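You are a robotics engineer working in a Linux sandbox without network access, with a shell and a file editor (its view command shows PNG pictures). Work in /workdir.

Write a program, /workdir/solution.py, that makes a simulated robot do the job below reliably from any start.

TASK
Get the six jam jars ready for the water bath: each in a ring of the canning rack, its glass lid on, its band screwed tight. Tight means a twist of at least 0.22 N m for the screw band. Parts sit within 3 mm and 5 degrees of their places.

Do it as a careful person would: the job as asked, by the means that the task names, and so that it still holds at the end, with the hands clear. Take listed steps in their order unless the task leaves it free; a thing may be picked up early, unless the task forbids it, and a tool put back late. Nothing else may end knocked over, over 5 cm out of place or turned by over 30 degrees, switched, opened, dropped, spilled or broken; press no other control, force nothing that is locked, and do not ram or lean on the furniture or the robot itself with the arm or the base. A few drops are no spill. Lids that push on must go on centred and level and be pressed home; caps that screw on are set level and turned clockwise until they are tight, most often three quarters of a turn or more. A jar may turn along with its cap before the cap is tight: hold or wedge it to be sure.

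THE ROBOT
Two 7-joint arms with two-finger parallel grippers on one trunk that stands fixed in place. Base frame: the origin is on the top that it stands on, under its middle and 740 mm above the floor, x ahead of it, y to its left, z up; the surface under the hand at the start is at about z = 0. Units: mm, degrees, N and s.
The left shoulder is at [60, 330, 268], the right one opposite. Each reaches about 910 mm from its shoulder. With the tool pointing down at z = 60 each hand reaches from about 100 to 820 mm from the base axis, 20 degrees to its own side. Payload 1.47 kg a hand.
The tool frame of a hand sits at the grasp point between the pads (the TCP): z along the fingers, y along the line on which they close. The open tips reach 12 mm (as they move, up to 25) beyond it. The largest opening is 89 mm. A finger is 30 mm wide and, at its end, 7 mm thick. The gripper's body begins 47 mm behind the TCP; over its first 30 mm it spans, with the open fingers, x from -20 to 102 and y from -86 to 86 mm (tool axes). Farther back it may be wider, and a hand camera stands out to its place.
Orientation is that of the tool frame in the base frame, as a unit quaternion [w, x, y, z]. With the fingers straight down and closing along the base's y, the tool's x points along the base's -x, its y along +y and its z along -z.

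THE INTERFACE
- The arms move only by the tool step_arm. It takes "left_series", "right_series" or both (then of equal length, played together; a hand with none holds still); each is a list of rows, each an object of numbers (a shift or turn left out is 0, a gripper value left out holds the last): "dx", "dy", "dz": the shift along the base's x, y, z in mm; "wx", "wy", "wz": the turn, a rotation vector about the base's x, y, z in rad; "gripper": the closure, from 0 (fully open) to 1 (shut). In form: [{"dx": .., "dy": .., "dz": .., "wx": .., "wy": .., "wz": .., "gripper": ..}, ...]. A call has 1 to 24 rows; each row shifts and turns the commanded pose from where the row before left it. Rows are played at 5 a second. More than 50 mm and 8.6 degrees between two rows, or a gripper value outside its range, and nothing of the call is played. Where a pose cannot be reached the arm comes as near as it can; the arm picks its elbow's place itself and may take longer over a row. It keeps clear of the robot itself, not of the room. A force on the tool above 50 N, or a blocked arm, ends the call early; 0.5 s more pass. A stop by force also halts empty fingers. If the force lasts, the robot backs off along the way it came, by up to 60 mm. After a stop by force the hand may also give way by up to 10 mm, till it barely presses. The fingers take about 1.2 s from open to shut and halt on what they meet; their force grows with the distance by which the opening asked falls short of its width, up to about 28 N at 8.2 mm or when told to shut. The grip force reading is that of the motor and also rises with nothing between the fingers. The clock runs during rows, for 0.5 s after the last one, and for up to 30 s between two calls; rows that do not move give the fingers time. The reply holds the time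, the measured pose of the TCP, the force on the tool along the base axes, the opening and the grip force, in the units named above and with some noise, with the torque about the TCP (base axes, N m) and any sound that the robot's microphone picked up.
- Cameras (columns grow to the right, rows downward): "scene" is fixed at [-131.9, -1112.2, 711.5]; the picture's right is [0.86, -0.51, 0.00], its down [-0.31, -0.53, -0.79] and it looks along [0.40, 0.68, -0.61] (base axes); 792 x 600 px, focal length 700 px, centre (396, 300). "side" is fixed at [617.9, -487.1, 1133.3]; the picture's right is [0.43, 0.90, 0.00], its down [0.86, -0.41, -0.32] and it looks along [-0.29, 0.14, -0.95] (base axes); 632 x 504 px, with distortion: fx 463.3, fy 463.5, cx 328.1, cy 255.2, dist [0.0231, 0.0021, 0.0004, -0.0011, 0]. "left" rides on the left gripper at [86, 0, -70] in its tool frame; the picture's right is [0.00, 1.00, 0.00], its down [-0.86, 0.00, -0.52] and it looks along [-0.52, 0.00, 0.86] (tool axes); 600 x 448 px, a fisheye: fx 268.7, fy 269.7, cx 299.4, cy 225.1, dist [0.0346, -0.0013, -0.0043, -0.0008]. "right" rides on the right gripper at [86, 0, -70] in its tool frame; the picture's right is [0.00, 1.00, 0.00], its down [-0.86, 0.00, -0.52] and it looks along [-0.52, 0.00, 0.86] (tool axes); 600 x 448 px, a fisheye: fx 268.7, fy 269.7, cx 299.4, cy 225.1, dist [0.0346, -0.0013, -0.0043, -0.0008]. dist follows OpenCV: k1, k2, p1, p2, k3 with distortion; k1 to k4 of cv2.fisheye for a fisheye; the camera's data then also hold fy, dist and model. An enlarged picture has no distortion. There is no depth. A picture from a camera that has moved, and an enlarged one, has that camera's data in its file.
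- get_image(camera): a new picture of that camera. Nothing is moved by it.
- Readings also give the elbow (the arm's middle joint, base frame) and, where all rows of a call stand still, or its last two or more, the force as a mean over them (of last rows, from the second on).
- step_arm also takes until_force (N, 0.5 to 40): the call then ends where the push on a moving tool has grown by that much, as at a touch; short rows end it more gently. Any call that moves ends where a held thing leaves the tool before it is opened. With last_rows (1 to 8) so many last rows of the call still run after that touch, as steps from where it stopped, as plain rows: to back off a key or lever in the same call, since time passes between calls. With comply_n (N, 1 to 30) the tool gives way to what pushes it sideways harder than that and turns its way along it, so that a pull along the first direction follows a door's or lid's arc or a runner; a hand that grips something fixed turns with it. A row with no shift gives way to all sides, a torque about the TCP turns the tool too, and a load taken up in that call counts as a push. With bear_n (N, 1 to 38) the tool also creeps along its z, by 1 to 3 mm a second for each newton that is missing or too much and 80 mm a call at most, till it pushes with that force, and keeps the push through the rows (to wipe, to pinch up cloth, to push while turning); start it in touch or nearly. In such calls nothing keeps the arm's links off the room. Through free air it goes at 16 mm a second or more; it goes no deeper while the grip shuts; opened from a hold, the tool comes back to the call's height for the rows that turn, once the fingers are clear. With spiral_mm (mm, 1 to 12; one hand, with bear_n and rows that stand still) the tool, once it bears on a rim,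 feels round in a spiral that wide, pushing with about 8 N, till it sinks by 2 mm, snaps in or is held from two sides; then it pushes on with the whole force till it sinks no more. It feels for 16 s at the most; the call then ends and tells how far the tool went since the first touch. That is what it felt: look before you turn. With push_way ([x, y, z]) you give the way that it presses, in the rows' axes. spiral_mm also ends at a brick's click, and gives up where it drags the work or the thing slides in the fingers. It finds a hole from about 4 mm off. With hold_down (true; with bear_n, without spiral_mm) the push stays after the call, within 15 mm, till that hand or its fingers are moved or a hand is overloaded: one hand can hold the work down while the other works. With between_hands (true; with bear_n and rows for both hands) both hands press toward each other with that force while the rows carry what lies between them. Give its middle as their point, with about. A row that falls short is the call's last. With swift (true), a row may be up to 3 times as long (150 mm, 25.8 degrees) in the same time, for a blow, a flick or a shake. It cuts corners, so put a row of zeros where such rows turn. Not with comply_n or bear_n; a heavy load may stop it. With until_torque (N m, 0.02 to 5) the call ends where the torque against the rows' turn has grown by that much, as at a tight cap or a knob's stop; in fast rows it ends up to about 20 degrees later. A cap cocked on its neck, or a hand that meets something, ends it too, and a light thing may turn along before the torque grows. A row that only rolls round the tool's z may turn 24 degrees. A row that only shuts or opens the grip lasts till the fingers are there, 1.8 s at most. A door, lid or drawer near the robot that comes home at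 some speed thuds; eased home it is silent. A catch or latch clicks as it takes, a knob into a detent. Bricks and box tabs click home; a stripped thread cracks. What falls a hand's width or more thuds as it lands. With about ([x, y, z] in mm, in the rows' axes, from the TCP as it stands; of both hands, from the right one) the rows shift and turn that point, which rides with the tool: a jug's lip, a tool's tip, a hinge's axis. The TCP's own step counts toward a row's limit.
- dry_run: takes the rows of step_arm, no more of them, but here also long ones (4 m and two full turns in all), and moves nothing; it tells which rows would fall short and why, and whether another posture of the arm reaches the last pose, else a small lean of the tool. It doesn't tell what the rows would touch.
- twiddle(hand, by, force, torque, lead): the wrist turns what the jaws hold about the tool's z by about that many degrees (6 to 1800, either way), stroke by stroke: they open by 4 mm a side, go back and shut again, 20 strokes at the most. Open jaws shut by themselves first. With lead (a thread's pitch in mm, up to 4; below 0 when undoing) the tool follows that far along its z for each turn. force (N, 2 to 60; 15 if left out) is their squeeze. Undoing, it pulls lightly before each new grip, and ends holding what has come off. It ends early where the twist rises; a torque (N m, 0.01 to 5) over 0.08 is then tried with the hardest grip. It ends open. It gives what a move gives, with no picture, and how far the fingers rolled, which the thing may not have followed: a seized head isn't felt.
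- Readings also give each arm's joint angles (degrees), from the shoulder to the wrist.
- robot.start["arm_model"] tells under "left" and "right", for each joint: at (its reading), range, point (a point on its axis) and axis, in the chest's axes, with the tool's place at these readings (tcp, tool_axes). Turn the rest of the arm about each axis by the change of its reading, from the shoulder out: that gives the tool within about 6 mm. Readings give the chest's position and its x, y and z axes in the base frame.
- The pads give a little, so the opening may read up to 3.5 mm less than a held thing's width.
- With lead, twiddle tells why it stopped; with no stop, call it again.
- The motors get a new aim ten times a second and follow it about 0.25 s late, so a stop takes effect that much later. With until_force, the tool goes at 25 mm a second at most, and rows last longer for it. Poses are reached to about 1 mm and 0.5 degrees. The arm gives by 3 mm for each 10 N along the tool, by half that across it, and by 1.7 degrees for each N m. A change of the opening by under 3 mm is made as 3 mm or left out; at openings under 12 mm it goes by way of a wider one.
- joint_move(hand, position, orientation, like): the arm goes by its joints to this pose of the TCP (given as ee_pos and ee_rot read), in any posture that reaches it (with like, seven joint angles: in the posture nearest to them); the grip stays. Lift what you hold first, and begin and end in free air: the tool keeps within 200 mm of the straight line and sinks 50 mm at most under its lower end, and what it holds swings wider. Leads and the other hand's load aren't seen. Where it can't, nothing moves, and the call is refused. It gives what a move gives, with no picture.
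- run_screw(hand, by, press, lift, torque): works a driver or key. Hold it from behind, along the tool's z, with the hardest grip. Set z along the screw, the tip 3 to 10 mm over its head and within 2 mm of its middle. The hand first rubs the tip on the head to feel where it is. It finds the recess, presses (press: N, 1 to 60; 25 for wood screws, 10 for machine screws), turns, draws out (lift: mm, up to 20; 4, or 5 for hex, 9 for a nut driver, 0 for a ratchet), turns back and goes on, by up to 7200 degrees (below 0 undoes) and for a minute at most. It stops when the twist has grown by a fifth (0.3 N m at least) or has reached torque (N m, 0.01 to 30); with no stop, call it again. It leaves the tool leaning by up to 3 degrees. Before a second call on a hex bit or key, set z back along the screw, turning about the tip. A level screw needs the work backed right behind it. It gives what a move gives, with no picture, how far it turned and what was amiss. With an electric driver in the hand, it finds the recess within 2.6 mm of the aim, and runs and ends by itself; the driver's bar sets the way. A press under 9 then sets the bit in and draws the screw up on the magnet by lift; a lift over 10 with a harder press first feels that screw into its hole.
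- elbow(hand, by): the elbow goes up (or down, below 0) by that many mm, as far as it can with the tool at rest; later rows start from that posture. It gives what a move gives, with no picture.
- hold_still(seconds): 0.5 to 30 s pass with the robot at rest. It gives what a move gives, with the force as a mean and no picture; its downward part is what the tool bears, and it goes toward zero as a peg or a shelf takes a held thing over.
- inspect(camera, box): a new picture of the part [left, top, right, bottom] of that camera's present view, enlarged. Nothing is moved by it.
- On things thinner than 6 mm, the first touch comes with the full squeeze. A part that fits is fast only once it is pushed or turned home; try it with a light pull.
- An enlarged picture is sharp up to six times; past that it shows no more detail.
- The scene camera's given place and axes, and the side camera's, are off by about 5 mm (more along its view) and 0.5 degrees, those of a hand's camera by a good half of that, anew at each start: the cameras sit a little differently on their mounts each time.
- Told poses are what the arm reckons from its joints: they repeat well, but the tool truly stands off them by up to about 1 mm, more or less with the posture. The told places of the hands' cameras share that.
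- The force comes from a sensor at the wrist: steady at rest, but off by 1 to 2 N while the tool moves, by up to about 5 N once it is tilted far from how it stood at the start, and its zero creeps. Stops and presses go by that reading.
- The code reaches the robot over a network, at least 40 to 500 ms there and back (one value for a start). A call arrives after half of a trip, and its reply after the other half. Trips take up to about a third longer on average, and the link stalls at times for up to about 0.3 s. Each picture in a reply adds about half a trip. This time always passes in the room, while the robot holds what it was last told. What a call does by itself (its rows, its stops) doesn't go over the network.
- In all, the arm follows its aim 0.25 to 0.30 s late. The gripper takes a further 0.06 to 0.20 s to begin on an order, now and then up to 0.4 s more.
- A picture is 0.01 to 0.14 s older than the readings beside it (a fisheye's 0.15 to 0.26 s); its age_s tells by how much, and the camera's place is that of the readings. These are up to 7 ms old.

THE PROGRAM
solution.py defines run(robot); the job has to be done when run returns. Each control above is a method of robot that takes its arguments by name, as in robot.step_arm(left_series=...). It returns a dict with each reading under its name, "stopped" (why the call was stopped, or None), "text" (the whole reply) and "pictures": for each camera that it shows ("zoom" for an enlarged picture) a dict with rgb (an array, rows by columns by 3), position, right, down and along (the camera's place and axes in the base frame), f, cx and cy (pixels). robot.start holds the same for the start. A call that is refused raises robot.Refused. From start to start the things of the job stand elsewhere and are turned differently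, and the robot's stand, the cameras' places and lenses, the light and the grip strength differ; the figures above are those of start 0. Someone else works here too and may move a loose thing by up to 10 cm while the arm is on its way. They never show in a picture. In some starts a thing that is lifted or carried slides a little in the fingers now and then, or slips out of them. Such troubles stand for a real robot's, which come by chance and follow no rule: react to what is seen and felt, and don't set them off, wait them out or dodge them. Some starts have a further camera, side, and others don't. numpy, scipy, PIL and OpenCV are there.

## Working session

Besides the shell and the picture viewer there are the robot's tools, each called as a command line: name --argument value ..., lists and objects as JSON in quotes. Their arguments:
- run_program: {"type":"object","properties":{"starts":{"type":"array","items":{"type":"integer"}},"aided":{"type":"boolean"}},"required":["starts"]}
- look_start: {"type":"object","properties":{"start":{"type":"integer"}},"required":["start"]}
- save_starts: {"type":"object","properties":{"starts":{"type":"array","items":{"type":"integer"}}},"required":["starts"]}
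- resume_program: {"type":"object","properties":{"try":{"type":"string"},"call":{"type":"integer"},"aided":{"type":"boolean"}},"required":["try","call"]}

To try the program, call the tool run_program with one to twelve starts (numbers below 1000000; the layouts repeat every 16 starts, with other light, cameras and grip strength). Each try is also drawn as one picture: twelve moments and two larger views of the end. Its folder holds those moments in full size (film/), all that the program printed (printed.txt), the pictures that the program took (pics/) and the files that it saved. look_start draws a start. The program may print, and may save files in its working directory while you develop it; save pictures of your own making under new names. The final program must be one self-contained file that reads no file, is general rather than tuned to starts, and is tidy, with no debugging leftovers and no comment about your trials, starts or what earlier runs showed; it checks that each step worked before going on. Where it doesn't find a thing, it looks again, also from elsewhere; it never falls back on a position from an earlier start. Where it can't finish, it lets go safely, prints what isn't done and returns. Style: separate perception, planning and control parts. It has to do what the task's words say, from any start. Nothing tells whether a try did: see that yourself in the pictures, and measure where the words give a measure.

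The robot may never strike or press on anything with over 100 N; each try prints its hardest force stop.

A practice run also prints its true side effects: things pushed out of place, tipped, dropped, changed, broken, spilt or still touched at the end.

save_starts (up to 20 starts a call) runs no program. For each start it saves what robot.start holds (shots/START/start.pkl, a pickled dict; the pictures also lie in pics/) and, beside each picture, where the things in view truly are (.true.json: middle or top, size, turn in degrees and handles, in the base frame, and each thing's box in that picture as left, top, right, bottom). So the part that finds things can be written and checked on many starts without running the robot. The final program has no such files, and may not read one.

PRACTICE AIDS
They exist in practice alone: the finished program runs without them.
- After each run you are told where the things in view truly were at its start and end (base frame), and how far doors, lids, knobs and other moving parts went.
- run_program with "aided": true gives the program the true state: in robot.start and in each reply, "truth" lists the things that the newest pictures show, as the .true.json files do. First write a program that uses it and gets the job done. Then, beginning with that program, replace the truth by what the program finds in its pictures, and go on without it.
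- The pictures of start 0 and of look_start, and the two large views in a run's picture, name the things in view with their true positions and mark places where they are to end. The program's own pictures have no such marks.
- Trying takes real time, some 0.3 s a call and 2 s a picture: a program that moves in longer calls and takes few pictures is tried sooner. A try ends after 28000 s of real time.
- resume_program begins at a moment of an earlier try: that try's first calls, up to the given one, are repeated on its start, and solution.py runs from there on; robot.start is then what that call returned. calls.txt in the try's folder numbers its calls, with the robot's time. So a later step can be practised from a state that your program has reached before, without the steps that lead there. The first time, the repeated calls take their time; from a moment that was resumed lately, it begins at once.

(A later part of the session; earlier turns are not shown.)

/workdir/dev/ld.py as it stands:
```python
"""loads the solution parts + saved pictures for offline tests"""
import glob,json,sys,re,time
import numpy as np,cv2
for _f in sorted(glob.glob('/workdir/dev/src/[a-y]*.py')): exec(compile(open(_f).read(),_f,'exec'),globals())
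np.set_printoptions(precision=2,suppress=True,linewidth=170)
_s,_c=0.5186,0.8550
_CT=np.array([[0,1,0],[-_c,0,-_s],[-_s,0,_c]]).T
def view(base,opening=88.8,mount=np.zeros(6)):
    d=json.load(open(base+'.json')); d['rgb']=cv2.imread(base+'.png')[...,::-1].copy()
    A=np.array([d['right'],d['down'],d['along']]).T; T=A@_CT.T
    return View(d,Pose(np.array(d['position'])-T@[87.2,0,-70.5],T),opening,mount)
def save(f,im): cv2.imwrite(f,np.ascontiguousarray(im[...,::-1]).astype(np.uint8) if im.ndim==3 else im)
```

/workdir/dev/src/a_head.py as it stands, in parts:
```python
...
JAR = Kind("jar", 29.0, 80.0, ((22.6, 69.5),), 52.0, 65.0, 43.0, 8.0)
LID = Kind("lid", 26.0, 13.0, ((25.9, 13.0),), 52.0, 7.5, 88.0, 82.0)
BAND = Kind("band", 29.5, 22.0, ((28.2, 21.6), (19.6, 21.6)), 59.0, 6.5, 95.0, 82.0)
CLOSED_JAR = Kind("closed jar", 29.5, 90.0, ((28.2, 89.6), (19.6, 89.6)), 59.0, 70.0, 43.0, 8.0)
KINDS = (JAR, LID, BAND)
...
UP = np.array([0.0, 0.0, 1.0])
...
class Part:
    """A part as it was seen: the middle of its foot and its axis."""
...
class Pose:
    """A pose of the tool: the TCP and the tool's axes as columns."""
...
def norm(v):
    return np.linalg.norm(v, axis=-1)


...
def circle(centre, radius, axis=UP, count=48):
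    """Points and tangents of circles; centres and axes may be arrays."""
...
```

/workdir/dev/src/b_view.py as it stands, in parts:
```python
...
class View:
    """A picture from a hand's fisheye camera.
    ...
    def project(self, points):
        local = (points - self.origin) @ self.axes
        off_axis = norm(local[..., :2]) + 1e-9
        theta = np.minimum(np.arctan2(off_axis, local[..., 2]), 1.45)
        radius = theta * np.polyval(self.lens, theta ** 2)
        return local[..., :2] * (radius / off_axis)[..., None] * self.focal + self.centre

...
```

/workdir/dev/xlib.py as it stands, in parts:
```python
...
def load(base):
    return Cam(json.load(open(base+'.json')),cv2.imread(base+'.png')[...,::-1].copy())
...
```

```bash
MAX_ROLL = 160.0        # of the camera's side, from straight away from the shoulder
CARRY_Z = 120.0         # height of a carried part's foot
FINGER_ROOM = 14.0      # how much wider than a part the hand opens to take it


def arm_plane(shoulder, pose):
    """Distance and bearing of the hand's root from the shoulder, and the hand's roll."""
    out = (pose.position - HAND_LENGTH * pose.axes[:, 2] - shoulder)[:2]
    return np.array([norm(out), bearing(out), wrap(pose.heading - bearing(out))])


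def reach_margin(shoulder, pose):
    """By how many mm (or degrees) a downward pose is within an arm's reach."""
    _, azimuth, roll = arm_plane(shoulder, pose)
    along, outward = pose.axes[:, 2], direction(azimuth)
    wrist = (pose.position - HAND_LENGTH * along
             - WRIST_OFFSET * unit(outward - along * (outward @ along)) - shoulder)
    return min(norm(wrist) - WRIST_RANGE[0], WRIST_RANGE[1] - norm(wrist),
               wrist @ outward - 50, MAX_ROLL - abs(roll), 150 - abs(azimuth))


def hand_points(opening, held=None):
    """Points on the underside of the hand and of what it holds, in the tool's frame."""
    half, tip = opening / 2, finger_reach(opening)
    groups = [((-15, 0, 15), (half, half + 7), (tip,)),
              ((0,), (half + 13,), (tip - 10,)),
              ((-14, 14), (half + 20,), (-18,)),
              ((-14, 14), (half + 33,), (-30,)),
              ((-14, 14), (half + 47,), (-45,)),
              ((-33, 0, 33), (0, 28, 55), (-47,)),
              ((55, 75, 95, 112), (0, 22), (-57,)),
              ((-58,), (0, 20), (-78,)),
              ((-45, 45), (0, 35), (-130, -190, -250))]
    points = np.array([point for group in groups for point in itertools.product(*group)], float)
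    load = [circle(held.foot, held.kind.radius, held.axis, 12)[0]] if held else []
    return np.vstack([points, points * [1, -1, 1], *load])


def clearance(pose, points, obstacles, enough=25.0):
    """The least distance from the hand's points to the obstacles."""
    world = pose.position + points @ pose.axes.T
    near = obstacles[norm(obstacles[:, :2] - pose.position[:2]) < obstacles[:, 2] + 190]
    beside = norm(world[:, None, :2] - near[:, :2]) - near[:, 2]
    return float(np.maximum(beside, world[:, None, 2] - near[:, 3]).min(initial=enough))


def planned_hold(kind, lean=0.0):
    """How a part sits in the tool's frame when it is taken with a leaning hand."""
    axis = UP @ tool_axes(0.0, lean)
    tips = np.array([lean / 5, 0.0, finger_reach(kind.grip_width)])
    return Part(kind, tips - kind.tip_z * axis, axis)


def holding_pose(held, foot, heading):
    """The pose in which a held part stands upright on the given foot."""
    off = np.cross(held.axis, -UP)
    axes = tool_axes(heading) @ turn(unit(off), angle_between(held.axis, -UP))
    return Pose(foot - axes @ held.foot, axes)


def sighting_pose(pose, kind):
    """From here the camera sees a carried part and, past it, the place for it."""
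    return pose.shifted((CARRY_Z + 5 - kind.seat_z) * UP - 50 * direction(pose.heading))


def ranked_poses(shoulder, present, held, foot, obstacles, placing=False):
    """(merit, pose) of the headings at which an arm can take or set down a part, best first."""
    points = hand_points(held.kind.grip_width + (8 if placing else FINGER_ROOM))
    roll_now = arm_plane(shoulder, present)[2]
    ranked = []
    for roll in np.arange(-150.0, 151.0, 10.0):
        pose = holding_pose(held, foot, bearing(foot - shoulder) + roll)
        above = sighting_pose(pose, held.kind) if placing else pose.shifted((CARRY_Z - foot[2]) * UP)
        margin = min(reach_margin(shoulder, pose), reach_margin(shoulder, above), 25)
        if margin > 0 and (room := clearance(pose, points, obstacles, 14.0)) > 2:
            ranked.append((room + margin / 5 - abs(roll - roll_now) / 60, pose))
    return sorted(ranked, key=lambda item: -item[0])


def grasps(shoulder, present, part, obstacles):
    """(merit, pose) of the ways to take a part; the hand leans only where it must."""
    ranked = []
    for lean in (0, 10, -10, 18, -18, 25, 32):
        held = planned_hold(part.kind, lean)
        ranked += [(merit - abs(lean) / 3, pose)
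                   for merit, pose in ranked_poses(shoulder, present, held, part.foot, obstacles)]
        if any(merit > 14 - abs(lean) / 3 for merit, _ in ranked):
            break
    return sorted(ranked, key=lambda item: -item[0])


def swing(shoulder, start, goal, z):
    """Poses at one height that lead round the shoulder from one pose to another."""
    first, last = arm_plane(shoulder, start), arm_plane(shoulder, goal)
    lean, end_lean = (turn(UP, -pose.heading) @ pose.axes for pose in (start, goal))
    change = last - first
    count = int(max(abs(change[0]) / 80, abs(change[1]) / 10, abs(change[2]) / 30)) + 1
    poses = []
    for share in np.linspace(0, 1, min(count, 16) + 1):
        distance, azimuth, roll = first + share * change
        axes = (turn(UP, azimuth + roll)
                @ turn(rotation_between(lean, end_lean), np.degrees(share)) @ lean)
        position = shoulder + distance * direction(azimuth) + HAND_LENGTH * axes[:, 2]
        poses.append(Pose(position, axes).at_z(z))
    return poses


def route(shoulder, start, goal, points, obstacles):
    """Poses that lead up, over and down to a goal, as low as is clear; None if none do."""
    hang = max(-(points @ pose.axes[2]).min() for pose in (start, goal))
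    lowest = max(CARRY_Z + hang, min(start.position[2], goal.position[2]))
    for z in np.arange(lowest, lowest + 200, 20):
        poses = swing(shoulder, start, goal, z)
        if all(clearance(pose, points, obstacles) > (10 if 0 < i < len(poses) - 1 else 0)
               for i, pose in enumerate(poses)):
            return poses + [goal]
    return None


def side_pose(side, position):
    """A level hand that points across the robot, with its camera below."""
    return Pose(position, tool_axes(90.0 * side, 90.0))


E
cat > src/f_arm.py <<'E'
# ---------------------------------------------------------------------------
# Control
# ---------------------------------------------------------------------------

FULL_OPENING = 88.8
MAX_ROWS = 24


class Setback(Exception):
    """A step did not work out."""


def row(shift=(0, 0, 0), rotation=(0, 0, 0)):
    return dict(zip(("dx", "dy", "dz", "wx", "wy", "wz"), map(float, (*shift, *rotation))))


def rows_through(poses, step=45.0, degrees=8.4):
    """Rows that lead from the first pose through the others."""
    rows = []
    for old, new in itertools.pairwise(poses):
        shift, rotation = new.position - old.position, rotation_between(old.axes, new.axes)
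        count = int(np.ceil(max(norm(shift) / step, np.degrees(norm(rotation)) / degrees, 1e-9)))
        rows += [row(shift / count, rotation / count) for _ in range(count)]
    return rows


class Link:
    """The robot with its newest readings."""

    def __init__(self, robot):
        self.robot, self.readings = robot, robot.start

    def call(self, control, **arguments):
        """Works a control that moves or waits, and tells why it stopped early, if it did."""
        try:
            self.readings = getattr(self.robot, control)(**arguments)
        except self.robot.Refused as refusal:
            raise Setback(f"{control} was refused: {refusal}") from refusal
        return self.readings["stopped"]


class Arm:
    def __init__(self, link, hand):
        self.link, self.hand = link, hand
        self.side = 1 if hand == "left" else -1
        start = link.robot.start
        self.shoulder = np.add(start["chest position"], [60.0, 330.0 * self.side, 0.0])
        self.mount = np.zeros(6)
        self.held = None        # the part in the hand, in the tool's frame
        self.station = None     # name of the place where the arm waits

    def _reading(self, name):
        return np.array(self.link.readings[f"{self.hand}_{name}"], float)

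    @property
    def pose(self):
        w, x, y, z = self._reading("ee_rot")
        return Pose(self._reading("ee_pos"), Rotation.from_quat([x, y, z, w]).as_matrix())

    @property
    def opening(self):
        return float(self._reading("width"))

    def settle(self):
        """Waits till the arm is at rest and gives the force and the moment on the tool."""
        self.link.call("hold_still", seconds=0.5)
        return self._reading("ft_force"), self._reading("moment")

    def look(self):
        self.settle()
        picture = self.link.robot.get_image(camera=self.hand)["pictures"][self.hand]
        keep(self, picture)  #D
        return View(picture, self.pose, self.opening, self.mount)

    def play(self, rows, **options):
        """Plays any number of rows and tells why they stopped early, if they did."""
        self.station = None
        for first in range(0, len(rows), MAX_ROWS):
            series = {f"{self.hand}_series": rows[first:first + MAX_ROWS]}
            if stopped := self.link.call("step_arm", **series, **options):
                note("   stop:", stopped[:150])  #D
                return stopped
        return None

    def can_follow(self, poses):
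        rows = rows_through([self.pose, *poses], step=np.inf, degrees=np.inf)
        reply = self.link.robot.dry_run(**{f"{self.hand}_series": rows})
        if "fall short" in reply["text"]: note("   dry:", reply["text"][:200])  #D
        return "fall short" not in reply["text"]

    def move(self, *poses, step=45.0):
        stopped = self.play(rows_through([self.pose, *poses], step))
        if stopped or norm(self.pose.position - poses[-1].position) > 8:
            raise Setback(f"the {self.hand} hand did not get there: {stopped or 'out of reach'}")

    def touch(self, pose, force, step):
        """Goes gently to a pose, or till it meets something, and gives the way left."""
        self.play(rows_through([self.pose, pose], step), until_force=force)
        return float(norm(self.pose.position - pose.position))

    def roll(self, angle, step=23.0, **options):
        """Turns the hand about its own axis; clockwise from behind is positive."""
        count = int(abs(angle) / step) + 1
        rotation = self.pose.axes[:, 2] * np.radians(angle / count)
        return self.play([row(rotation=rotation)] * count, **options)

    def set_opening(self, width):
        if abs(self.opening - width) > 2:
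            self.play([{"gripper": float(np.clip(1 - width / FULL_OPENING, 0, 1))}])

    def grip(self, width):
        """Shuts the hand and tells whether it met a thing of that width."""
        self.set_opening(0.0)
        return -4.0 < self.opening - width < 3.5

    def go_by_joints(self, pose, posture):
        x, y, z, w = Rotation.from_matrix(pose.axes).as_quat().tolist()
        if stopped := self.link.call("joint_move", hand=self.hand, position=pose.position.tolist(),
                                     orientation=[w, x, y, z], like=list(posture)):
            raise Setback(f"the {self.hand} arm was stopped: {stopped}")

    def outward_pose(self, distance, azimuth, roll, z):
        """A downward pose; its angles count towards the arm's own side of the robot."""
        position = self.shoulder + distance * direction(self.side * azimuth)
        return Pose(at_height(position, z), tool_axes(self.side * (azimuth + roll)))


E
cat > src/g_job.py <<'E'
# ---------------------------------------------------------------------------
# The job
# ---------------------------------------------------------------------------

# How far a ring has got, what it then lacks and how high it is filled.
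EMPTY, HAS_JAR, HAS_LID, HAS_BAND, DONE = range(5)
LACKS = ("has no jar", "has no lid", "has no band", "has a band that is not tight")
LEVELS = (0.0, 88.0, 95.0, 104.0, 98.0)

TIGHT = 0.45            # N m; a band keeps about two thirds of what it was turned with
HIGH_Z = 330.0          # the hand clears all things from here on
HOLD_Z = 222.0          # a level hand clears the racked jars here
PARKED_POSTURE = (-80.0, -15.0, 0.0, 116.0, 0.0, 79.0, 0.0)
LEVEL_POSTURE = (0.0, 15.0, 20.0, 135.0, 105.0, 75.0, 25.0)
# (distance, azimuth, roll) of the survey's views, from the arm's own side inwards.
SURVEY = ((380, 85, 90), (400, 45, 90), (400, 0, 90), (380, -45, -90), (330, -62, -130))
MAX_SETBACKS = 6        # for each ring


class Job:
    def __init__(self, robot):
        link = Link(robot)
        self.arms = [Arm(link, "left"), Arm(link, "right")]
        self.bench = Bench()
        self.stages = [EMPTY] * RING_COUNT
        self.setbacks = [0] * RING_COUNT
        self.surveys = 0

    # -- getting about --

    def other(self, arm):
        return self.arms[arm is self.arms[0]]

    def obstacles(self, apart_from=None):
        return self.bench.obstacles([LEVELS[stage] for stage in self.stages], apart_from)

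    def rise(self, arm, z):
        """Lifts the hand to a height, drawing it in where the arm is too short for that."""
        pose = arm.pose
        if pose.position[2] < z - 5:
            goal = pose.at_z(z)
            excess = max(norm(pose.position[:2] - arm.shoulder[:2]) - 580, 0)
            inward = -excess * direction(bearing(pose.position - arm.shoulder))
            arm.move(pose.at_z(np.clip(pose.position[2], 170, z)), goal.shifted(inward))

    def park(self, arm):
        if arm.station != "parked":
            self.rise(arm, HIGH_Z)
            arm.go_by_joints(arm.outward_pose(400, 80, 0, HIGH_Z + 20), PARKED_POSTURE)
            arm.station = "parked"

    def travel(self, arm, choices):
        """Takes the first choice of poses that the arm can follow, and goes to its first pose."""
        points, obstacles = hand_points(arm.opening, arm.held), self.obstacles()
        for poses in choices:
            path = route(arm.shoulder, arm.pose, poses[0], points, obstacles)
            if path and arm.can_follow(path + list(poses[1:])):
                arm.move(*path)
                return poses
        raise Setback(f"the {arm.hand} hand finds no free way")

    # -- looking --

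    def survey(self):
        """Looks over the whole table with both hands, each time from other places."""
        shift = wrap(self.surveys * 0.8, 2.0)
        self.surveys += 1
        views = {}
        for arm in self.arms:
            self.park(self.other(arm))
            self.park(arm)
            arm.set_opening(FULL_OPENING)
            views[arm] = []
            for distance, azimuth, roll in SURVEY:
                goal = arm.outward_pose(distance + 110 * abs(shift), azimuth + 12 * abs(shift),
                                        roll + 25 * shift, HIGH_Z)
                arm.move(*swing(arm.shoulder, arm.pose, goal, HIGH_Z))
                views[arm].append(arm.look())
        every_view = sum(views.values(), [])
        rack, score = max((find_rack(view) for view in every_view), key=lambda match: match[1])
        if score > 0.4:
            self.adopt_rack(rack)
        elif self.bench.rack is None:
            raise Setback("the rack is not to be seen")
        for arm in reversed(self.arms):
            if not arm.mount.any() and max(self.stages) == EMPTY:
                self.calibrate(arm)
            for view in views[arm]:
                view.remount(arm.mount)
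        for view in every_view:
            self.bench.update(view)
        note_bench(self)  #D

    def adopt_rack(self, rack):
        """Takes a new pose of the rack over so that its rings keep their numbers."""
        old = self.bench.rack or rack
        self.bench.rack = Rack(rack.xy, old.yaw + wrap(rack.yaw - old.yaw, 60.0))

    def calibrate(self, arm):
        """Finds how the hand's camera sits on its mount, from four views of the empty rack."""
        out = self.bench.rack.xy - arm.shoulder[:2]
        if norm(out) > 760:
            return
        self.park(self.other(arm))
        centre = arm.shoulder[:2] + unit(out) * np.clip(norm(out), 290, 570)
        views = []
        for roll, aside, z in ((-135, 60, 250), (-45, -60, 160), (45, 60, 250), (135, -60, 160)):
            axes = tool_axes(bearing(out) + arm.side * roll)
            self.travel(arm, [[Pose(at_height(centre, z) + aside * axes[:, 1], axes)]])
            views.append(arm.look())
        rack = max((find_rack(view) for view in views), key=lambda match: match[1])[0]
        rack, share, mount = fit_rack(views, rack, np.zeros(6))
        note("calibrated", arm.hand, mount, share, rack)  #D
        if share > 0.3:
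            self.adopt_rack(rack)
            arm.mount = mount

    def refit_rack(self, view):
        rack, share, _ = fit_rack([view], self.bench.rack)
        if share < 0.3:
            moved, moved_share, _ = fit_rack([view], find_rack(view)[0])
            if moved_share > share + 0.1:
                rack, share = moved, moved_share
        note("   rack", rack.xy, round(rack.yaw, 2), round(share, 2))  #D
        if share > 0.12:
            self.adopt_rack(rack)

    def seat(self, ring, kind):
        return at_height(self.bench.rack.ring(ring), kind.seat_z)

    # -- taking and setting down --

    def pick(self, arm, part):
        """Takes a loose part, following it if it has been moved."""
        kind = part.kind
        self.park(self.other(arm))
        arm.set_opening(kind.grip_width + FINGER_ROOM)
        for _ in range(3):
            ranked = grasps(arm.shoulder, arm.pose, part, self.obstacles(part.xy))
            _, grasp = self.travel(arm, [(pose.shifted(45 * UP), pose) for _, pose in ranked])
            seen = self.spot(arm, part)
            grasp = grasp.shifted(seen.foot - part.foot)
            room = clearance(grasp, hand_points(arm.opening), self.obstacles(seen.xy))
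            moved, part = norm(seen.xy - part.xy), seen
            note("   pick", part.xy, "moved %.1f room %.1f score %.2f" % (moved, room, part.score), "lean %.0f" % angle_between(grasp.axes[:, 2], -UP), joints(arm))  #D
            if moved < 10 and room > 1:
                break
        else:
            raise Setback(f"the {kind.name} does not stay in one place")
        arm.move(grasp.shifted((kind.height - kind.tip_z + 12) * UP))
        if arm.touch(grasp, 5.0, 5.0) > 2.5:
            raise Setback(f"the fingers met something on their way round the {kind.name}")
        if not arm.grip(kind.grip_width):
            note("   width", arm.opening)  #D
            arm.set_opening(kind.grip_width + FINGER_ROOM)
            raise Setback(f"the grip missed the {kind.name}")
        arm.held = arm.pose.local(part)
        arm.held.foot[1] = 0.0
        note("   gripped", arm.opening, arm.held.foot)  #D
        self.bench.loose.remove(part)

    def spot(self, arm, part):
        """Finds a part again from where the hand is, or else from higher up."""
        for z in (0.0, 260.0):
            self.rise(arm, z)
            near = [p for p in self.bench.update(arm.look())
                    if p.kind is part.kind and norm(p.xy - part.xy) < (150 if z else 45)]
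            if near:
                return min(near, key=lambda p: norm(p.xy - part.xy))
        self.bench.loose = [p for p in self.bench.loose if p is not part]
        raise Setback(f"a {part.kind.name} is no longer where it was seen")

    def sight(self, arm, ring):
        """Measures the held part and its place in one picture; gives the pose that seats it."""
        kind = arm.held.kind
        for _ in range(3):
            seat = self.seat(ring, kind)
            ranked = ranked_poses(arm.shoulder, arm.pose, arm.held, seat, self.obstacles(seat[:2]), True)
            _, planned = self.travel(arm, [(sighting_pose(pose, kind), pose) for _, pose in ranked])
            view = arm.look()
            held = find_held(view, arm.held)
            if held is None:
                raise Setback(f"the {kind.name} is not to be seen in the hand")
            note("   held", held.foot, "was", arm.held.foot, "axis", np.degrees(held.axis[:2]), "score %.2f" % held.score, joints(arm))  #D
            arm.held = held
            self.refit_rack(view)
            seat = self.seat(ring, kind)
            if kind in (LID, BAND):
                under = KINDS[KINDS.index(kind) - 1]
                base = find_near(view, under, self.seat(ring, under))
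                if base is None:
                    raise Setback(f"ring {ring + 1} shows no {under.name}")
                note("   base", base.xy - seat[:2], "score %.2f" % base.score)  #D
                seat = at_height(base.xy, kind.seat_z)
            pose = holding_pose(held, seat, planned.heading)
            if norm(pose.position - planned.position) < 8:
                return pose
        raise Setback(f"the {kind.name} or its place keeps moving")

    def place(self, arm, ring):
        """Seats the held part in or over a ring and lets go of it."""
        kind = arm.held.kind
        for _ in range(4):
            pose = self.sight(arm, ring)
            depth = kind.entry_z - kind.seat_z
            arm.move(pose.shifted((CARRY_Z - kind.seat_z) * UP), pose.shifted((depth + 14) * UP), step=25)
            arm.move(pose.shifted((depth + 5) * UP))
            note("   aim off", arm.pose.position[:2] - pose.position[:2])  #D
            zero = arm.settle()  #D
            arm.touch(pose.shifted(-3 * UP), 3.0, 2.5)
            gap = arm.pose.position[2] - pose.position[2]
            now = arm.settle()  #D
            note("   touched gap %.1f" % gap, "off", arm.pose.position[:2] - pose.position[:2], "F", now[0] - zero[0], "M", now[1] - zero[1])  #D
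            if gap < min(depth / 2, 5):
                arm.set_opening(kind.grip_width + 8)
                arm.held = None
                arm.move(arm.pose.shifted(60 * UP))
                return
            arm.move(arm.pose.shifted(20 * UP))
        raise Setback(f"the {kind.name} does not go home in ring {ring + 1}")

    # -- the steps --

    def choose(self, kind, rings):
        """The part, arm and ring to do next: those with the fewest other ways go first."""
        options = []
        for arm in self.arms:
            held = planned_hold(kind)
            in_reach = [ring for ring in rings if ranked_poses(
                arm.shoulder, arm.pose, held, self.seat(ring, kind),
                self.obstacles(self.bench.rack.ring(ring)), True)]
            for part in self.bench.parts(kind):
                for merit, _ in grasps(arm.shoulder, arm.pose, part, self.obstacles(part.xy))[:1]:
                    options += [(part, arm, ring, merit) for ring in in_reach]

        def cost(option):
            part, arm, ring, merit = option
            way = norm(self.bench.rack.ring(ring) - arm.shoulder[:2])
            return (sum(o[0] is part for o in options) >= len(rings),
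                    way / 100 - merit + 3 * (arm.station == "parked"))

        return min(options, key=cost)[:3] if options else None

    def fit_next(self, stage, rings):
        kind = KINDS[stage]
        choice = self.choose(kind, rings)
        if choice is None:
            self.ring = rings[0]
            self.survey()
            raise Setback(f"no {kind.name} was within reach")
        part, arm, self.ring = choice
        note(kind.name, part.xy, arm.hand, "ring", self.ring, self.bench.rack.ring(self.ring))  #D
        self.pick(arm, part)
        self.place(arm, self.ring)
        self.stages[self.ring] += 1
        view = arm.look()
        seated = find_near(view, kind, self.seat(self.ring, kind))
        if seated is None:
            raise Setback(f"the {kind.name} is not to be seen in ring {self.ring + 1}")
        seated = fit_part(view, seated, 3.0, 3.0)
        note("   seated", seated.foot - self.seat(self.ring, kind), "tilt %.1f score %.2f" % (seated.tilt, seated.score))  #D

    def stand_by(self, holder):
        """Brings the holding hand, level and open, to the side of the rack."""
        if holder.station != "standing by":
            self.park(self.other(holder))
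            self.rise(holder, HIGH_Z)
            holder.set_opening(FULL_OPENING)
            xy = self.bench.rack.xy + [0, 260 * holder.side]
            holder.go_by_joints(side_pose(holder.side, at_height(xy, HIGH_Z)), LEVEL_POSTURE)
            holder.move(side_pose(holder.side, at_height(xy, HOLD_Z + 10)))
            holder.station = "standing by"

    def screw_next(self, rings):
        ring = self.ring = rings[0]
        seat = self.seat(ring, BAND)
        turner = min(self.arms, key=lambda arm: norm(arm.shoulder[:2] - self.bench.rack.xy))
        holder = self.other(turner)
        note("screw ring", ring, seat, turner.hand)  #D
        self.stand_by(holder)
        self.run_down(turner, ring)
        self.tighten(turner, holder, ring)
        self.place(turner, ring)
        self.stages[ring] = DONE

    def run_down(self, arm, ring):
        """Turns a band down its thread till the jar turns along; ends with the hand round it."""
        open_width = BAND.grip_width + 8
        arm.set_opening(open_width)
        seat = self.seat(ring, BAND)
        held = planned_hold(BAND)
        held.foot[2] -= 4
        heading = bearing(seat - arm.shoulder) + 150
        pose = holding_pose(held, seat, heading)
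        self.travel(arm, [(pose.shifted(45 * UP), pose)])
        view = arm.look()
        band = find_near(view, BAND, seat, heights=(-6, -4, -2, 0, 2))
        if band is None:
            raise Setback(f"ring {ring + 1} shows no band")
        note("   band", band.foot - seat, "score %.2f" % band.score, joints(arm))  #D
        pose = holding_pose(held, band.foot, heading)
        arm.move(pose.shifted(30 * UP))
        if arm.touch(pose, 5.0, 5.0) > 2.5:
            raise Setback("the fingers met something on their way round the band")
        for stroke in range(4):
            if not arm.grip(BAND.grip_width):
                raise Setback("the grip missed the band")
            before = arm.pose.position[2]
            arm.roll(300, bear_n=4.0)
            sunk = before - arm.pose.position[2]
            note("   stroke sunk %.1f" % sunk, arm.pose.position - pose.position, arm._reading("ft_force"), arm._reading("moment"), joints(arm))  #D
            arm.set_opening(open_width)
            if stroke > 0 and sunk < 3.3:
                return
            arm.roll(-300)

    def tighten(self, turner, holder, ring):
        """Lifts a closed jar to the holding hand and twists its band tight."""
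        azimuth = bearing(turner.pose.position - turner.shoulder)
        roll_now = arm_plane(turner.shoulder, turner.pose)[2]
        turner.roll(roll_now - (wrap(90 - azimuth - 50, 180) + 50))
        empty = turner.settle()[0]
        if not turner.grip(BAND.grip_width):
            raise Setback("the grip missed the band")
        turner.held = turner.pose.local(Part(CLOSED_JAR, at_height(turner.pose.position, JAR.seat_z)))
        lift = HOLD_Z - 30 - JAR.seat_z
        towards = direction(bearing(holder.shoulder - turner.pose.position))
        back = np.array([0.0, holder.side, 0.0])
        waiting = holder.pose
        for shift in range(0, 241, 40):
            hold = side_pose(holder.side, at_height(turner.pose.position + shift * towards, HOLD_Z) + 6 * back)
            if holder.can_follow([hold.shifted(70 * back), hold.shifted(-10 * back)]):
                break
        else:
            raise Setback("the holding hand does not reach the jar")
        raised = turner.pose.shifted(lift * UP)
        turner.move(raised, raised.shifted(shift * towards), step=30)
        force, zero = turner.settle()
        note("   lifted shift", shift, "weight", force - empty)  #D
        hold = side_pose(holder.side, turner.pose.world(turner.held).foot + 30 * UP + 6 * back)
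        holder.move(hold.shifted(90 * back), hold.shifted(50 * back))
        holder.look()  #D
        holder.touch(hold, 5.0, 5.0)
        holder.grip(2 * JAR.radius)
        note("   holder", holder.opening, joints(holder), "turner F, M", *turner.settle())  #D
        for _ in range(30):
            twist = turner.settle()[1][2] - zero[2]
            note("   twist %.2f heading %.1f" % (twist, turner.pose.heading))  #D
            if twist > TIGHT - 0.03:
                break
            turner.roll(max((TIGHT - twist) / 0.08, 0.8), step=2.0)
        turner.roll(-twist / 0.08, step=2.0)
        holder.set_opening(FULL_OPENING)
        holder.move(hold.shifted(90 * back), waiting)
        holder.station = "standing by"

    def run(self):
        for arm in self.arms:
            self.rise(arm, HIGH_Z + 20)
        self.survey()
        while (stage := min(self.stages)) < DONE:
            checkpoint(self)  #D
            rings = [ring for ring in range(RING_COUNT) if self.stages[ring] == stage]
            if stage == HAS_BAND:
                self.screw_next(rings)
            else:
                self.fit_next(stage, rings)


def run(robot):
    Job(robot).run()
E
cat > src/z_dev.py <<'E'


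# ------------------------------- dev only ----------------------------------
import os, pickle, time, traceback
np.set_printoptions(precision=1, suppress=True, linewidth=200, sign=' ')
class _Counted:
    def __init__(s, robot, n=0): s._r, s.n, s.clock = robot, n, 0
    def __getattr__(s, k):
        v = getattr(s._r, k)
        if k in ('start', 'Refused'): return v
        def f(**kw):
            s.n += 1
            r = v(**kw); s.clock = r.get('clock', s.clock); s.truth = r.get('truth')
            return r
        return f
def note(*a): print('[%d %.0fs]' % (_R.n, _R.clock), *a, flush=True)
def joints(arm): return arm._reading('joint angles').round().astype(int).tolist()
def note_bench(job):
    for k in (*KINDS, CLOSED_JAR): note(k.name, len(job.bench.parts(k)), [p.xy.round().astype(int).tolist() for p in job.bench.parts(k)])
def _p(p): return p and (p.kind.name, p.foot, p.axis)
def _u(t): return t and Part({k.name: k for k in (*KINDS, CLOSED_JAR)}[t[0]], t[1], t[2])
def keep(arm, picture):
    pickle.dump(dict(cam={k: v for k, v in picture.items() if k != 'rgb'}, pose=(arm.pose.position, arm.pose.axes), opening=arm.opening, mount=arm.mount, held=_p(arm.held), hand=arm.hand, truth=_R.truth), open('v%03d.pkl' % _R.n, 'wb'))
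def checkpoint(job):
    b = job.bench
    pickle.dump(dict(n=_R.n, stages=job.stages, rack=(b.rack.xy, b.rack.yaw), loose=[_p(p) for p in b.loose], bare=b.bare, arms=[(a.mount, _p(a.held), a.station) for a in job.arms]), open('ck%d.pkl' % _R.n, 'wb'))
def run(robot):
    global _R
    _R = _Counted(robot); t = time.time()
    job = Job(_R)
    try:
        job.run()
    except Exception:
        traceback.print_exc(limit=-2)
    note('end', job.stages, 'real %.0f' % (time.time() - t))
E
cat > build.py <<'E'
import glob,sys
final=len(sys.argv)>1
s=''.join(open(f).read() for f in sorted(glob.glob('/workdir/dev/src/[a-%s]*.py'%('y' if final else 'z'))))
if final: s=''.join(l for l in s.splitlines(True) if not l.rstrip().endswith('#D'))
compile(s,'solution.py','exec'); open('/workdir/solution.py','w').write(s); print(s.count('\n'),'lines')
E
python3 build.py; python3 -m pyflakes ../solution.py 2>&1 | head; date
```

```text
1229 lines
python3.13: No module named pyflakes
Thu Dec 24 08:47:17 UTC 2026
```

run_program --starts '[5,0,10]' --aided true

```text
start 5: the program ran to its end; ended at 255 s after 159 calls; force stops 0; side effects: none; picture: runs/013_start5/film.png
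truly, at the start (base frame, mm): canning rack middle [374.0, 10.0, 35.0], turned -84.0 degrees; red jam jar middle [167.0, 6.0, 40.0], turned 165.0 degrees; glass lid middle [206.0, 406.0, 7.0], turned -32.0 degrees; red jam jar middle [127.0, 149.0, 40.0], turned 125.0 degrees; glass lid middle [209.0, 235.0, 7.0], turned -7.0 degrees; red jam jar middle [354.0, 312.0, 40.0], turned -59.0 degrees; glass lid middle [356.0, 418.0, 7.0], turned -54.0 degrees; red jam jar middle [381.0, 214.0, 40.0], turned -166.0 degrees; glass lid middle [150.0, -112.0, 7.0], turned -175.0 degrees; red jam jar middle [456.0, 341.0, 40.0], turned -71.0 degrees; glass lid middle [235.0, -213.0, 7.0], turned 70.0 degrees; red jam jar middle [577.0, 335.0, 40.0], turned -154.0 degrees; glass lid middle [358.0, -421.0, 7.0], turned 103.0 degrees; screw band middle [330.0, -190.0, 11.0], turned -89.0 degrees; screw band middle [469.0, -186.0, 11.0], turned 86.0 degrees; screw band middle [123.0, -215.0, 11.0], turned -9.0 degrees
truly, at the end (base frame, mm): canning rack middle [374.0, 10.0, 35.0], turned -84.0 degrees; red jam jar middle [302.0, 43.0, 48.0], turned 176.0 degrees; glass lid middle [206.0, 406.0, 7.0], turned -32.0 degrees; red jam jar middle [127.0, 149.0, 40.0], turned 125.0 degrees; glass lid middle [209.0, 235.0, 7.0], turned -7.0 degrees; red jam jar middle [439.0, 57.0, 48.0], turned -111.0 degrees; glass lid middle [356.0, 418.0, 7.0], turned -54.0 degrees; red jam jar middle [366.0, 89.0, 48.0], turned 95.0 degrees; glass lid middle [150.0, -112.0, 7.0], turned -175.0 degrees; red jam jar middle [309.0, -36.0, 48.0], turned -168.0 degrees; glass lid middle [235.0, -213.0, 7.0], turned 70.0 degrees; red jam jar middle [577.0, 335.0, 40.0], turned -154.0 degrees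; glass lid middle [358.0, -421.0, 7.0], turned 103.0 degrees; screw band middle [330.0, -190.0, 11.0], turned -89.0 degrees; screw band middle [469.0, -186.0, 11.0], turned 86.0 degrees; screw band middle [123.0, -215.0, 11.0], turned -9.0 degrees
62s]    seated [ 4.6  2.   1.1] tilt 2.8 score 0.56
[93 162s] jar [ 381.4  211.9] left ring 1 [ 365.2   88.6]
[98 167s]    pick [ 380.5  213.6] moved 1.9 room 25.0 score 0.64 lean 0 [-11, -19, 32, 151, 14, 47, 110]
[101 173s]    gripped 52.4 [  0.    0.   86.6]
[105 178s]    held [  0.1   0.8  87.6] was [  0.    0.   86.6] axis [-0.1  0. ] score 0.59 [16, -24, 25, 141, 11, 62, 36]
[105 178s]    rack [ 373.5    9.4] 36.03 0.71
[107 181s]    aim off [-0.1  0.6]
[109 187s]    stop: stopped in row 17 (left hand): the force on the tool changed by as much as was asked; the commanded pose now lies on the row's line, as far along as t
[110 188s]    touched gap -1.0 off [ 0.6  0.1] F [ 0.1 -0.2 -0.2] M [ 0.  0. -0.]
[114 191s]    seated [ 4.1  1.3  2.3] tilt 1.9 score 0.69
[114 191s] jar [ 456.2  339.9] left ring 3 [308.9 -37.6]
[122 200s]    pick [ 455.9  340. ] moved 0.3 room 25.0 score 0.88 lean 0 [-7, -15, 5, 128, 2, 68, 39]
[125 206s]    gripped 52.4 [-0.9  0.  86.1]
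[129 212s]    held [  2.8   1.   85.1] was [-0.9  0.  86.1] axis [-0.3 -0.4] score 0.59 [27, -15, 28, 134, 8, 60, -6]
[129 212s]    rack [ 374.1    9.1] 36.06 0.72
[131 215s]    aim off [-0.3  0.6]
[133 220s]    stop: stopped in row 18 (left hand): the force on the tool changed by as much as was asked; the commanded pose now lies on the row's line, as far along as t
[134 221s]    touched gap 1.3 off [ 0.1  0.7] F [-0.2 -0.1  0. ] M [ 0. -0.  0.]
[138 225s]    seated [ 3.5 -0.9  3.1] tilt 2.5 score 0.60
[138 225s] jar [ 353.8  312.2] left ring 0 [ 438.8   56.2]
[143 232s]    pick [ 353.8  311.6] moved 0.6 room 25.0 score 0.64 lean 0 [0, -27, 4, 160, 2, 47, -2]
[146 237s]    gripped 52.1 [-0.   0.  86.3]
[150 241s]    held [ 2.1 -0.5 85.5] was [-0.   0.  86.3] axis [-0.7  0.9] score 0.74 [18, -8, 14, 128, 3, 60, -25]
[150 241s]    rack [ 373.7    9.9] 36.03 0.63
[152 244s]    aim off [ 0.4  1. ]
[154 250s]    stop: stopped in row 18 (left hand): the force on the tool changed by as much as was asked; the commanded pose now lies on the row's line, as far along as t
[155 251s]    touched gap 1.0 off [ 0.6 -1.3] F [ 0.2  0.2  0.1] M [-0.  0.  0.]
Traceback (most recent call last):
  File "solution.py", line 1190, in run
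    self.fit_next(stage, rings)
    ~~~~~~~~~~~~~^^^^^^^^^^^^^^
  File "solution.py", line 1082, in fit_next
    raise Setback(f"the {kind.name} is not to be seen in ring {self.ring + 1}")
<run_path>.Setback: the jar is not to be seen in ring 1
[159 255s] end [1, 1, 1, 1, 0, 0] real 307

start 0: the program ran to its end; ended at 346 s after 199 calls; force stops 0; side effects: jr jar3 is still touched; picture: runs/013_start0/film.png
truly, at the start (base frame, mm): canning rack middle [378.0, -288.0, 35.0], turned -93.0 degrees; red jam jar middle [310.0, -109.0, 40.0], turned 25.0 degrees; glass lid middle [152.0, -216.0, 7.0], turned -87.0 degrees; red jam jar middle [354.0, 13.0, 40.0], turned -98.0 degrees; glass lid middle [191.0, -92.0, 7.0], turned -73.0 degrees; red jam jar middle [239.0, -9.0, 40.0], turned 96.0 degrees; glass lid middle [130.0, 82.0, 7.0], turned 176.0 degrees; red jam jar middle [550.0, 176.0, 40.0], turned -116.0 degrees; glass lid middle [120.0, -555.0, 7.0], turned 11.0 degrees; red jam jar middle [409.0, -84.0, 40.0], turned -123.0 degrees; glass lid middle [367.0, -627.0, 7.0], turned -66.0 degrees; red jam jar middle [466.0, 22.0, 40.0], turned -97.0 degrees; glass lid middle [285.0, -777.0, 7.0], turned -48.0 degrees; screw band middle [320.0, -499.0, 11.0], turned 174.0 degrees; screw band middle [443.0, -538.0, 11.0], turned -178.0 degrees; screw band middle [414.0, -756.0, 11.0], turned -170.0 degrees
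truly, at the end (base frame, mm): canning rack middle [378.0, -288.0, 35.0], turned -93.0 degrees; red jam jar middle [383.0, -209.0, 48.0], turned -16.0 degrees; glass lid middle [152.0, -216.0, 7.0], turned -87.0 degrees; red jam jar middle [311.0, -244.0, 48.0], turned -28.0 degrees; glass lid middle [191.0, -92.0, 7.0], turned -73.0 degrees; red jam jar middle [308.0, -324.0, 48.0], turned -24.0 degrees; glass lid middle [130.0, 82.0, 7.0], turned 176.0 degrees; red jam jar middle [445.0, -248.0, 160.0], turned -165.0 degrees; glass lid middle [120.0, -555.0, 7.0], turned 11.0 degrees; red jam jar middle [372.0, -368.0, 48.0], turned 156.0 degrees; glass lid middle [367.0, -627.0, 7.0], turned -66.0 degrees; red jam jar middle [446.0, -333.0, 48.0], turned 122.0 degrees; glass lid middle [285.0, -777.0, 7.0], turned -48.0 degrees; screw band middle [320.0, -499.0, 11.0], turned 174.0 degrees; screw band middle [443.0, -538.0, 11.0], turned -178.0 degrees; screw band middle [414.0, -756.0, 11.0], turned -170.0 degrees
lies on the row's line, as far along as 
[134 244s]    touched gap 2.1 off [ 0.1 -0.2] F [ 0.  -0.1  0.1] M [ 0.  0.  0.]
[138 248s]    seated [-4.2  0.2 -0.6] tilt 2.2 score 0.65
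[138 248s] jar [ 308.7 -110.2] right ring 1 [ 381.3 -209.5]
[143 255s]    pick [ 309.  -110.5] moved 0.5 room 19.5 score 0.69 lean 0 [4, -23, 38, 152, 19, 48, -14]
[146 261s]    gripped 52.0 [-0.8  0.  86.6]
[150 265s]    held [-0.2  2.5 87.3] was [-0.8  0.  86.6] axis [-0.1 -1.1] score 0.68 [-8, -39, 28, 150, 18, 67, 6]
[150 265s]    rack [ 377.  -289.5] 27.02 0.72
[152 269s]    aim off [ 0.1  0. ]
[154 274s]    stop: stopped in row 18 (right hand): the force on the tool changed by as much as was asked; the commanded pose now lies on the row's line, as far along as 
[155 276s]    touched gap -0.1 off [ 0.3 -0.8] F [-0.1 -0.2  0.1] M [ 0. -0.  0.]
[159 279s]    seated [ 4.2 -0.4  2.4] tilt 1.4 score 0.71
[159 279s] jar [ 465.3   16.4] right ring 5 [ 444.2 -333. ]
[167 289s]    pick [ 462.4   19.6] moved 4.4 room 25.0 score 0.80 lean 0 [3, 15, 43, 98, -10, 72, 27]
[170 295s]    gripped 52.5 [-0.3  0.  87.6]
[174 302s]    held [  7.1   1.2  87.9] was [-0.3  0.  87.6] axis [-2.4 -0.7] score 0.69 [-20, -11, 25, 130, 5, 60, 122]
[174 302s]    rack [ 376.8 -289.5] 27.08 0.65
[176 306s]    aim off [ 0.4 -0.2]
[178 312s]    stop: stopped in row 18 (right hand): the force on the tool changed by as much as was asked; the commanded pose now lies on the row's line, as far along as 
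[179 313s]    touched gap 0.5 off [ 0.3  0.3] F [ 0.1  0.1 -0.1] M [ 0.  0.  0.]
[183 317s]    seated [-1.4 -7.8  3.7] tilt 5.0 score 0.65
[183 317s] jar [ 549.6  174.8] left ring 0 [ 448.  -253.1]
[191 332s]    pick [ 549.9  175.4] moved 0.7 room 25.0 score 0.77 lean 0 [-21, 19, 42, 115, -16, 52, 12]
[194 338s]    gripped 51.5 [  0.3   0.   86.8]
[198 343s]    held [  0.8   0.5  87.2] was [  0.3   0.   86.8] axis [-0.3  0.4] score 0.74 [28, 48, 50, 64, -35, 82, 5]
[198 343s]    rack [ 377.8 -289.7] 27.3 0.58
Traceback (most recent call last):
  File "solution.py", line 1029, in place
    arm.move(pose.shifted((CARRY_Z - kind.seat_z) * UP), pose.shifted((depth + 14) * UP), step=25)
    ~~~~~~~~^^^^^^^^^^^^^^^^^^^^^^^^^^^^^^^^^^^^^^^^^^^^^^^^^^^^^^^^^^^^^^^^^^^^^^^^^^^^^^^^^^^^^^
  File "solution.py", line 790, in move
    raise Setback(f"the {self.hand} hand did not get there: {stopped or 'out of reach'}")
<run_path>.Setback: the left hand did not get there: out of reach
[199 345s] end [0, 1, 1, 1, 1, 1] real 386

start 10: the program ran to its end; ended at 360 s after 189 calls; force stops 0; side effects: none; picture: runs/013_start10/film.png
truly, at the start (base frame, mm): canning rack middle [416.0, 81.0, 35.0], turned 179.0 degrees; red jam jar middle [291.0, 398.0, 40.0], turned 51.0 degrees; glass lid middle [393.0, 401.0, 7.0], turned -170.0 degrees; red jam jar middle [139.0, 488.0, 40.0], turned 139.0 degrees; glass lid middle [122.0, 183.0, 7.0], turned -73.0 degrees; red jam jar middle [528.0, 475.0, 40.0], turned -119.0 degrees; glass lid middle [249.0, 284.0, 7.0], turned 152.0 degrees; red jam jar middle [550.0, 384.0, 40.0], turned -167.0 degrees; glass lid middle [213.0, -295.0, 7.0], turned 165.0 degrees; red jam jar middle [463.0, 296.0, 40.0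], turned -92.0 degrees; glass lid middle [233.0, 54.0, 7.0], turned 163.0 degrees; red jam jar middle [265.0, 514.0, 40.0], turned -168.0 degrees; glass lid middle [424.0, -215.0, 7.0], turned -115.0 degrees; screw band middle [95.0, 54.0, 11.0], turned -179.0 degrees; screw band middle [101.0, -108.0, 11.0], turned -111.0 degrees; screw band middle [216.0, -114.0, 11.0], turned 96.0 degrees
truly, at the end (base frame, mm): canning rack middle [416.0, 81.0, 35.0], turned 179.0 degrees; red jam jar middle [374.0, 13.0, 48.0], turned 9.0 degrees; glass lid middle [393.0, 401.0, 7.0], turned -170.0 degrees; red jam jar middle [135.0, 483.0, 40.0], turned 123.0 degrees; glass lid middle [122.0, 183.0, 7.0], turned -73.0 degrees; red jam jar middle [458.0, 150.0, 48.0], turned 59.0 degrees; glass lid middle [249.0, 284.0, 7.0], turned 152.0 degrees; red jam jar middle [337.0, 82.0, 48.0], turned -145.0 degrees; glass lid middle [213.0, -295.0, 7.0], turned 165.0 degrees; red jam jar middle [379.0, 151.0, 48.0], turned 174.0 degrees; glass lid middle [233.0, 54.0, 7.0], turned 163.0 degrees; red jam jar middle [497.0, 80.0, 48.0], turned 51.0 degrees; glass lid middle [424.0, -215.0, 7.0], turned -115.0 degrees; screw band middle [95.0, 54.0, 11.0], turned -179.0 degrees; screw band middle [101.0, -108.0, 11.0], turned -111.0 degrees; screw band middle [216.0, -114.0, 11.0], turned 96.0 degrees
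d in row 18 (left hand): the force on the tool changed by as much as was asked; the commanded pose now lies on the row's line, as far along as t
[132 260s]    touched gap 0.2 off [-0.5  0.7] F [ 0.2  0.   0.3] M [ 0.  0. -0.]
[136 264s]    seated [-2.2 -1.9  0. ] tilt 2.7 score 0.55
[136 264s] jar [ 291.5  397.9] left ring 3 [ 373.8   13.3]
[141 272s]    pick [ 291.   399.4] moved 1.6 room 25.0 score 0.70 lean 0 [-28, -43, 13, 169, 11, 54, -19]
[144 279s]    gripped 52.5 [  0.8   0.   86.2]
[148 285s]    held [ 0.1 -0.4 86.1] was [  0.8   0.   86.2] axis [ 0.1 -0.2] score 0.67 [-7, -20, 49, 133, 17, 62, -3]
[148 285s]    rack [ 415.7   81.2] 58.53 0.67
[150 289s]    aim off [-0.1  0.6]
[152 295s]    stop: stopped in row 18 (left hand): the force on the tool changed by as much as was asked; the commanded pose now lies on the row's line, as far along as t
[153 297s]    touched gap 0.2 off [ 0.3  0.5] F [-0.1 -0.2  0. ] M [ 0.  0. -0.]
[157 301s]    seated [ 1.  -0.5  0.7] tilt 0.8 score 0.68
[157 301s] jar [ 265.7  515.4] left ring 5 [ 495.6   79.2]
[162 311s]    pick [ 265.2  515.7] moved 0.6 room 25.0 score 0.65 lean 0 [-52, -32, 11, 162, 7, 49, 4]
[165 317s]    gripped 51.9 [-0.4  0.  86.6]
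[170 326s]    held [-1.2  1.4 86.2] was [-0.4  0.  86.6] axis [-0.6 -0.6] score 0.74 [-7, 3, 33, 117, -2, 60, -63]
[170 326s]    rack [ 415.5   81.3] 58.51 0.62
[172 330s]    aim off [ 0.5  0.6]
[174 336s]    stop: stopped in row 18 (left hand): the force on the tool changed by as much as was asked; the commanded pose now lies on the row's line, as far along as t
[175 338s]    touched gap 0.5 off [ 0.3  0.4] F [ 0.1  0.1  0.5] M [-0.  0. -0.]
[179 342s]    seated [ -0.2 -10.9   7.4] tilt 7.3 score 0.62
[179 342s] jar [ 141.3  488.6] left ring 4 [ 453.7   11. ]
[184 352s]    pick [ 139.2  489.6] moved 2.4 room 25.0 score 0.83 lean 10 [-61, -48, -1, 170, -2, 68, -7]
[187 358s]    gripped 52.5 [ 12.4   0.   85.1]
[189 360s]    stop: stopped in row 4 (left hand): the held thing left the tool; the commanded pose is now the measured one
Traceback (most recent call last):
  File "solution.py", line 881, in travel
    arm.move(*path)
    ~~~~~~~~^^^^^^^
  File "solution.py", line 790, in move
    raise Setback(f"the {self.hand} hand did not get there: {stopped or 'out of reach'}")
<run_path>.Setback: the left hand did not get there: stopped in row 4 (left hand): the held thing left the tool; the commanded pose is now the measured one
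[189 360s] end [1, 1, 1, 1, 0, 1] real 395
```

```bash
cd /workdir/dev && cat >> ld.py <<'E'
import pickle,os
KN={k.name:k for k in (*KINDS,CLOSED_JAR)}
NM={'red jam jar':JAR,'glass lid':LID,'screw band':BAND}
def rview(run,n):
    D=f'/workdir/runs/{run}/'; d=pickle.load(open(D+'v%03d.pkl'%n,'rb')); c=dict(d['cam']); c['rgb']=cv2.imread(D+'pics/%03d_%s.png'%(n,d['hand']))[...,::-1].copy()
    v=View(c,Pose(*d['pose']),d['opening'],d['mount']); v.held=d['held'] and Part(KN[d['held'][0]],*d['held'][1:]); v.truth=d['truth']; v.n=n; v.name=d['hand']; return v
def rviews(run): return [rview(run,int(os.path.basename(f)[1:-4])) for f in sorted(glob.glob(f'/workdir/runs/{run}/v*.pkl'),key=lambda f:int(os.path.basename(f)[1:-4]))]
def crop(v,P,half,size,pts=(),img=None,text=''):
    uv=v.project(P); k=size/(2*half); A=np.array([[k,0,size/2-k*uv[0]],[0,k,size/2-k*uv[1]]])
    t=np.ascontiguousarray(np.clip(cv2.warpAffine(v.rgb if img is None else img,A,(size,size),flags=cv2.INTER_CUBIC),0,255).astype(np.uint8))
    for p,c in zip(pts,[(0,255,255),(255,255,0),(255,0,255)]):
        for q in v.project(p.reshape(-1,3)): cv2.circle(t,tuple((A@np.r_[q,1]).round().astype(int).tolist()),0,c,-1)
    cv2.putText(t,text,(2,12),0,.4,(0,255,255)); return t
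def sheet(tiles,cols,f='/workdir/dev/m.png'):
    tiles=list(tiles); tiles+=[tiles[0]*0]*(-len(tiles)%cols); save(f,np.vstack([np.hstack(tiles[i:i+cols]) for i in range(0,len(tiles),cols)]))
E
cat > t5.py <<'E'
from ld import *
T=[]
for run,ns in (('013_start5',(129,150,159)),('013_start0',(167,174,183))):
    for n in ns:
        v=rview(run,n); t=min([t for t in v.truth if 'jar' in t['name']],key=lambda t:norm(np.array(t['centre'])-v.hand.position)); c=np.array(t['centre'])
        r=np.log((v.rgb[...,0]+8)/(v.rgb[...,1]+8)); 
        T.append((crop(v,c+10*UP,95,320,[circle(c+29.5*UP,22.6)[0]],text=f'{run} {n}'),crop(v,c+10*UP,95,320,img=np.dstack([r*150+60]*3))))
sheet([x for p in T for x in p],4)
E
python3 t5.py
```

```text
[ WARN:0@0.209] global loadsave.cpp:275 findDecoder imread_('/workdir/runs/013_start5/pics/129_left.png'): can't open/read file: check file path/integrity
Traceback (most recent call last):
  File "/workdir/dev/t5.py", line 5, in <module>
    v=rview(run,n); t=min([t for t in v.truth if 'jar' in t['name']],key=lambda t:norm(np.array(t['centre'])-v.hand.position)); c=np.array(t['centre'])
  File "/workdir/dev/ld.py", line 17, in rview
    D=f'/workdir/runs/{run}/'; d=pickle.load(open(D+'v%03d.pkl'%n,'rb')); c=dict(d['cam']); c['rgb']=cv2.imread(D+'pics/%03d_%s.png'%(n,d['hand']))[...,::-1].copy()
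                                                                                                     ~~~~~~~~~~~~~~~~~~~~~~~~~~~~~~~~~~~~~~~~~~~~~~^^^^^^^^^^
TypeError: 'NoneType' object is not subscriptable
```

View /workdir/dev/m.png

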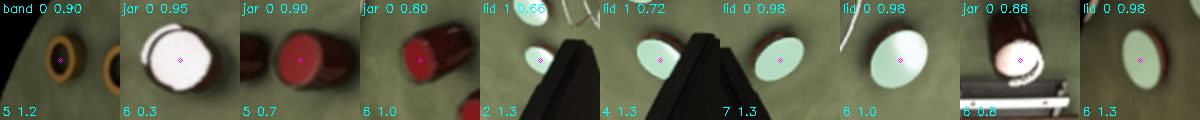

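```bash
cd /workdir/runs/013_start5; ls pics | grep png | tr '\n' ' '; ls *.pkl | tr '\n' ' '; tail -12 calls.txt; grep -c dry calls.txt
```

```text
000_left.png 000_right.png 000_scene.png 000_side.png 009_left.png 013_left.png 016_left.png 021_left.png 025_left.png 030_right.png 034_right.png 038_right.png 043_right.png 047_right.png 052_right.png 057_right.png 062_right.png 067_right.png 076_left.png 081_left.png 086_left.png 090_left.png 096_left.png 104_left.png 115_left.png 120_left.png 128_left.png 139_left.png 144_left.png 148_left.png 156_left.png 166_left.png 171_left.png 179_left.png 189_left.png ck114.pkl ck138.pkl ck72.pkl ck93.pkl v007.pkl v010.pkl v013.pkl v017.pkl v020.pkl v024.pkl v027.pkl v030.pkl v034.pkl v037.pkl v041.pkl v045.pkl v049.pkl v053.pkl v060.pkl v064.pkl v068.pkl v072.pkl v077.pkl v084.pkl v093.pkl v098.pkl v105.pkl v114.pkl v119.pkl v122.pkl v129.pkl v138.pkl v143.pkl v150.pkl v159.pkl 148 240.1 s step_arm
149 241.2 s hold_still
150 241.4 s get_image
151 243.3 s step_arm
152 244.2 s step_arm
153 245.3 s hold_still
154 249.6 s step_arm
155 250.8 s hold_still
156 252.3 s step_arm
157 253.4 s step_arm
158 254.6 s hold_still
159 254.7 s get_image
16
```

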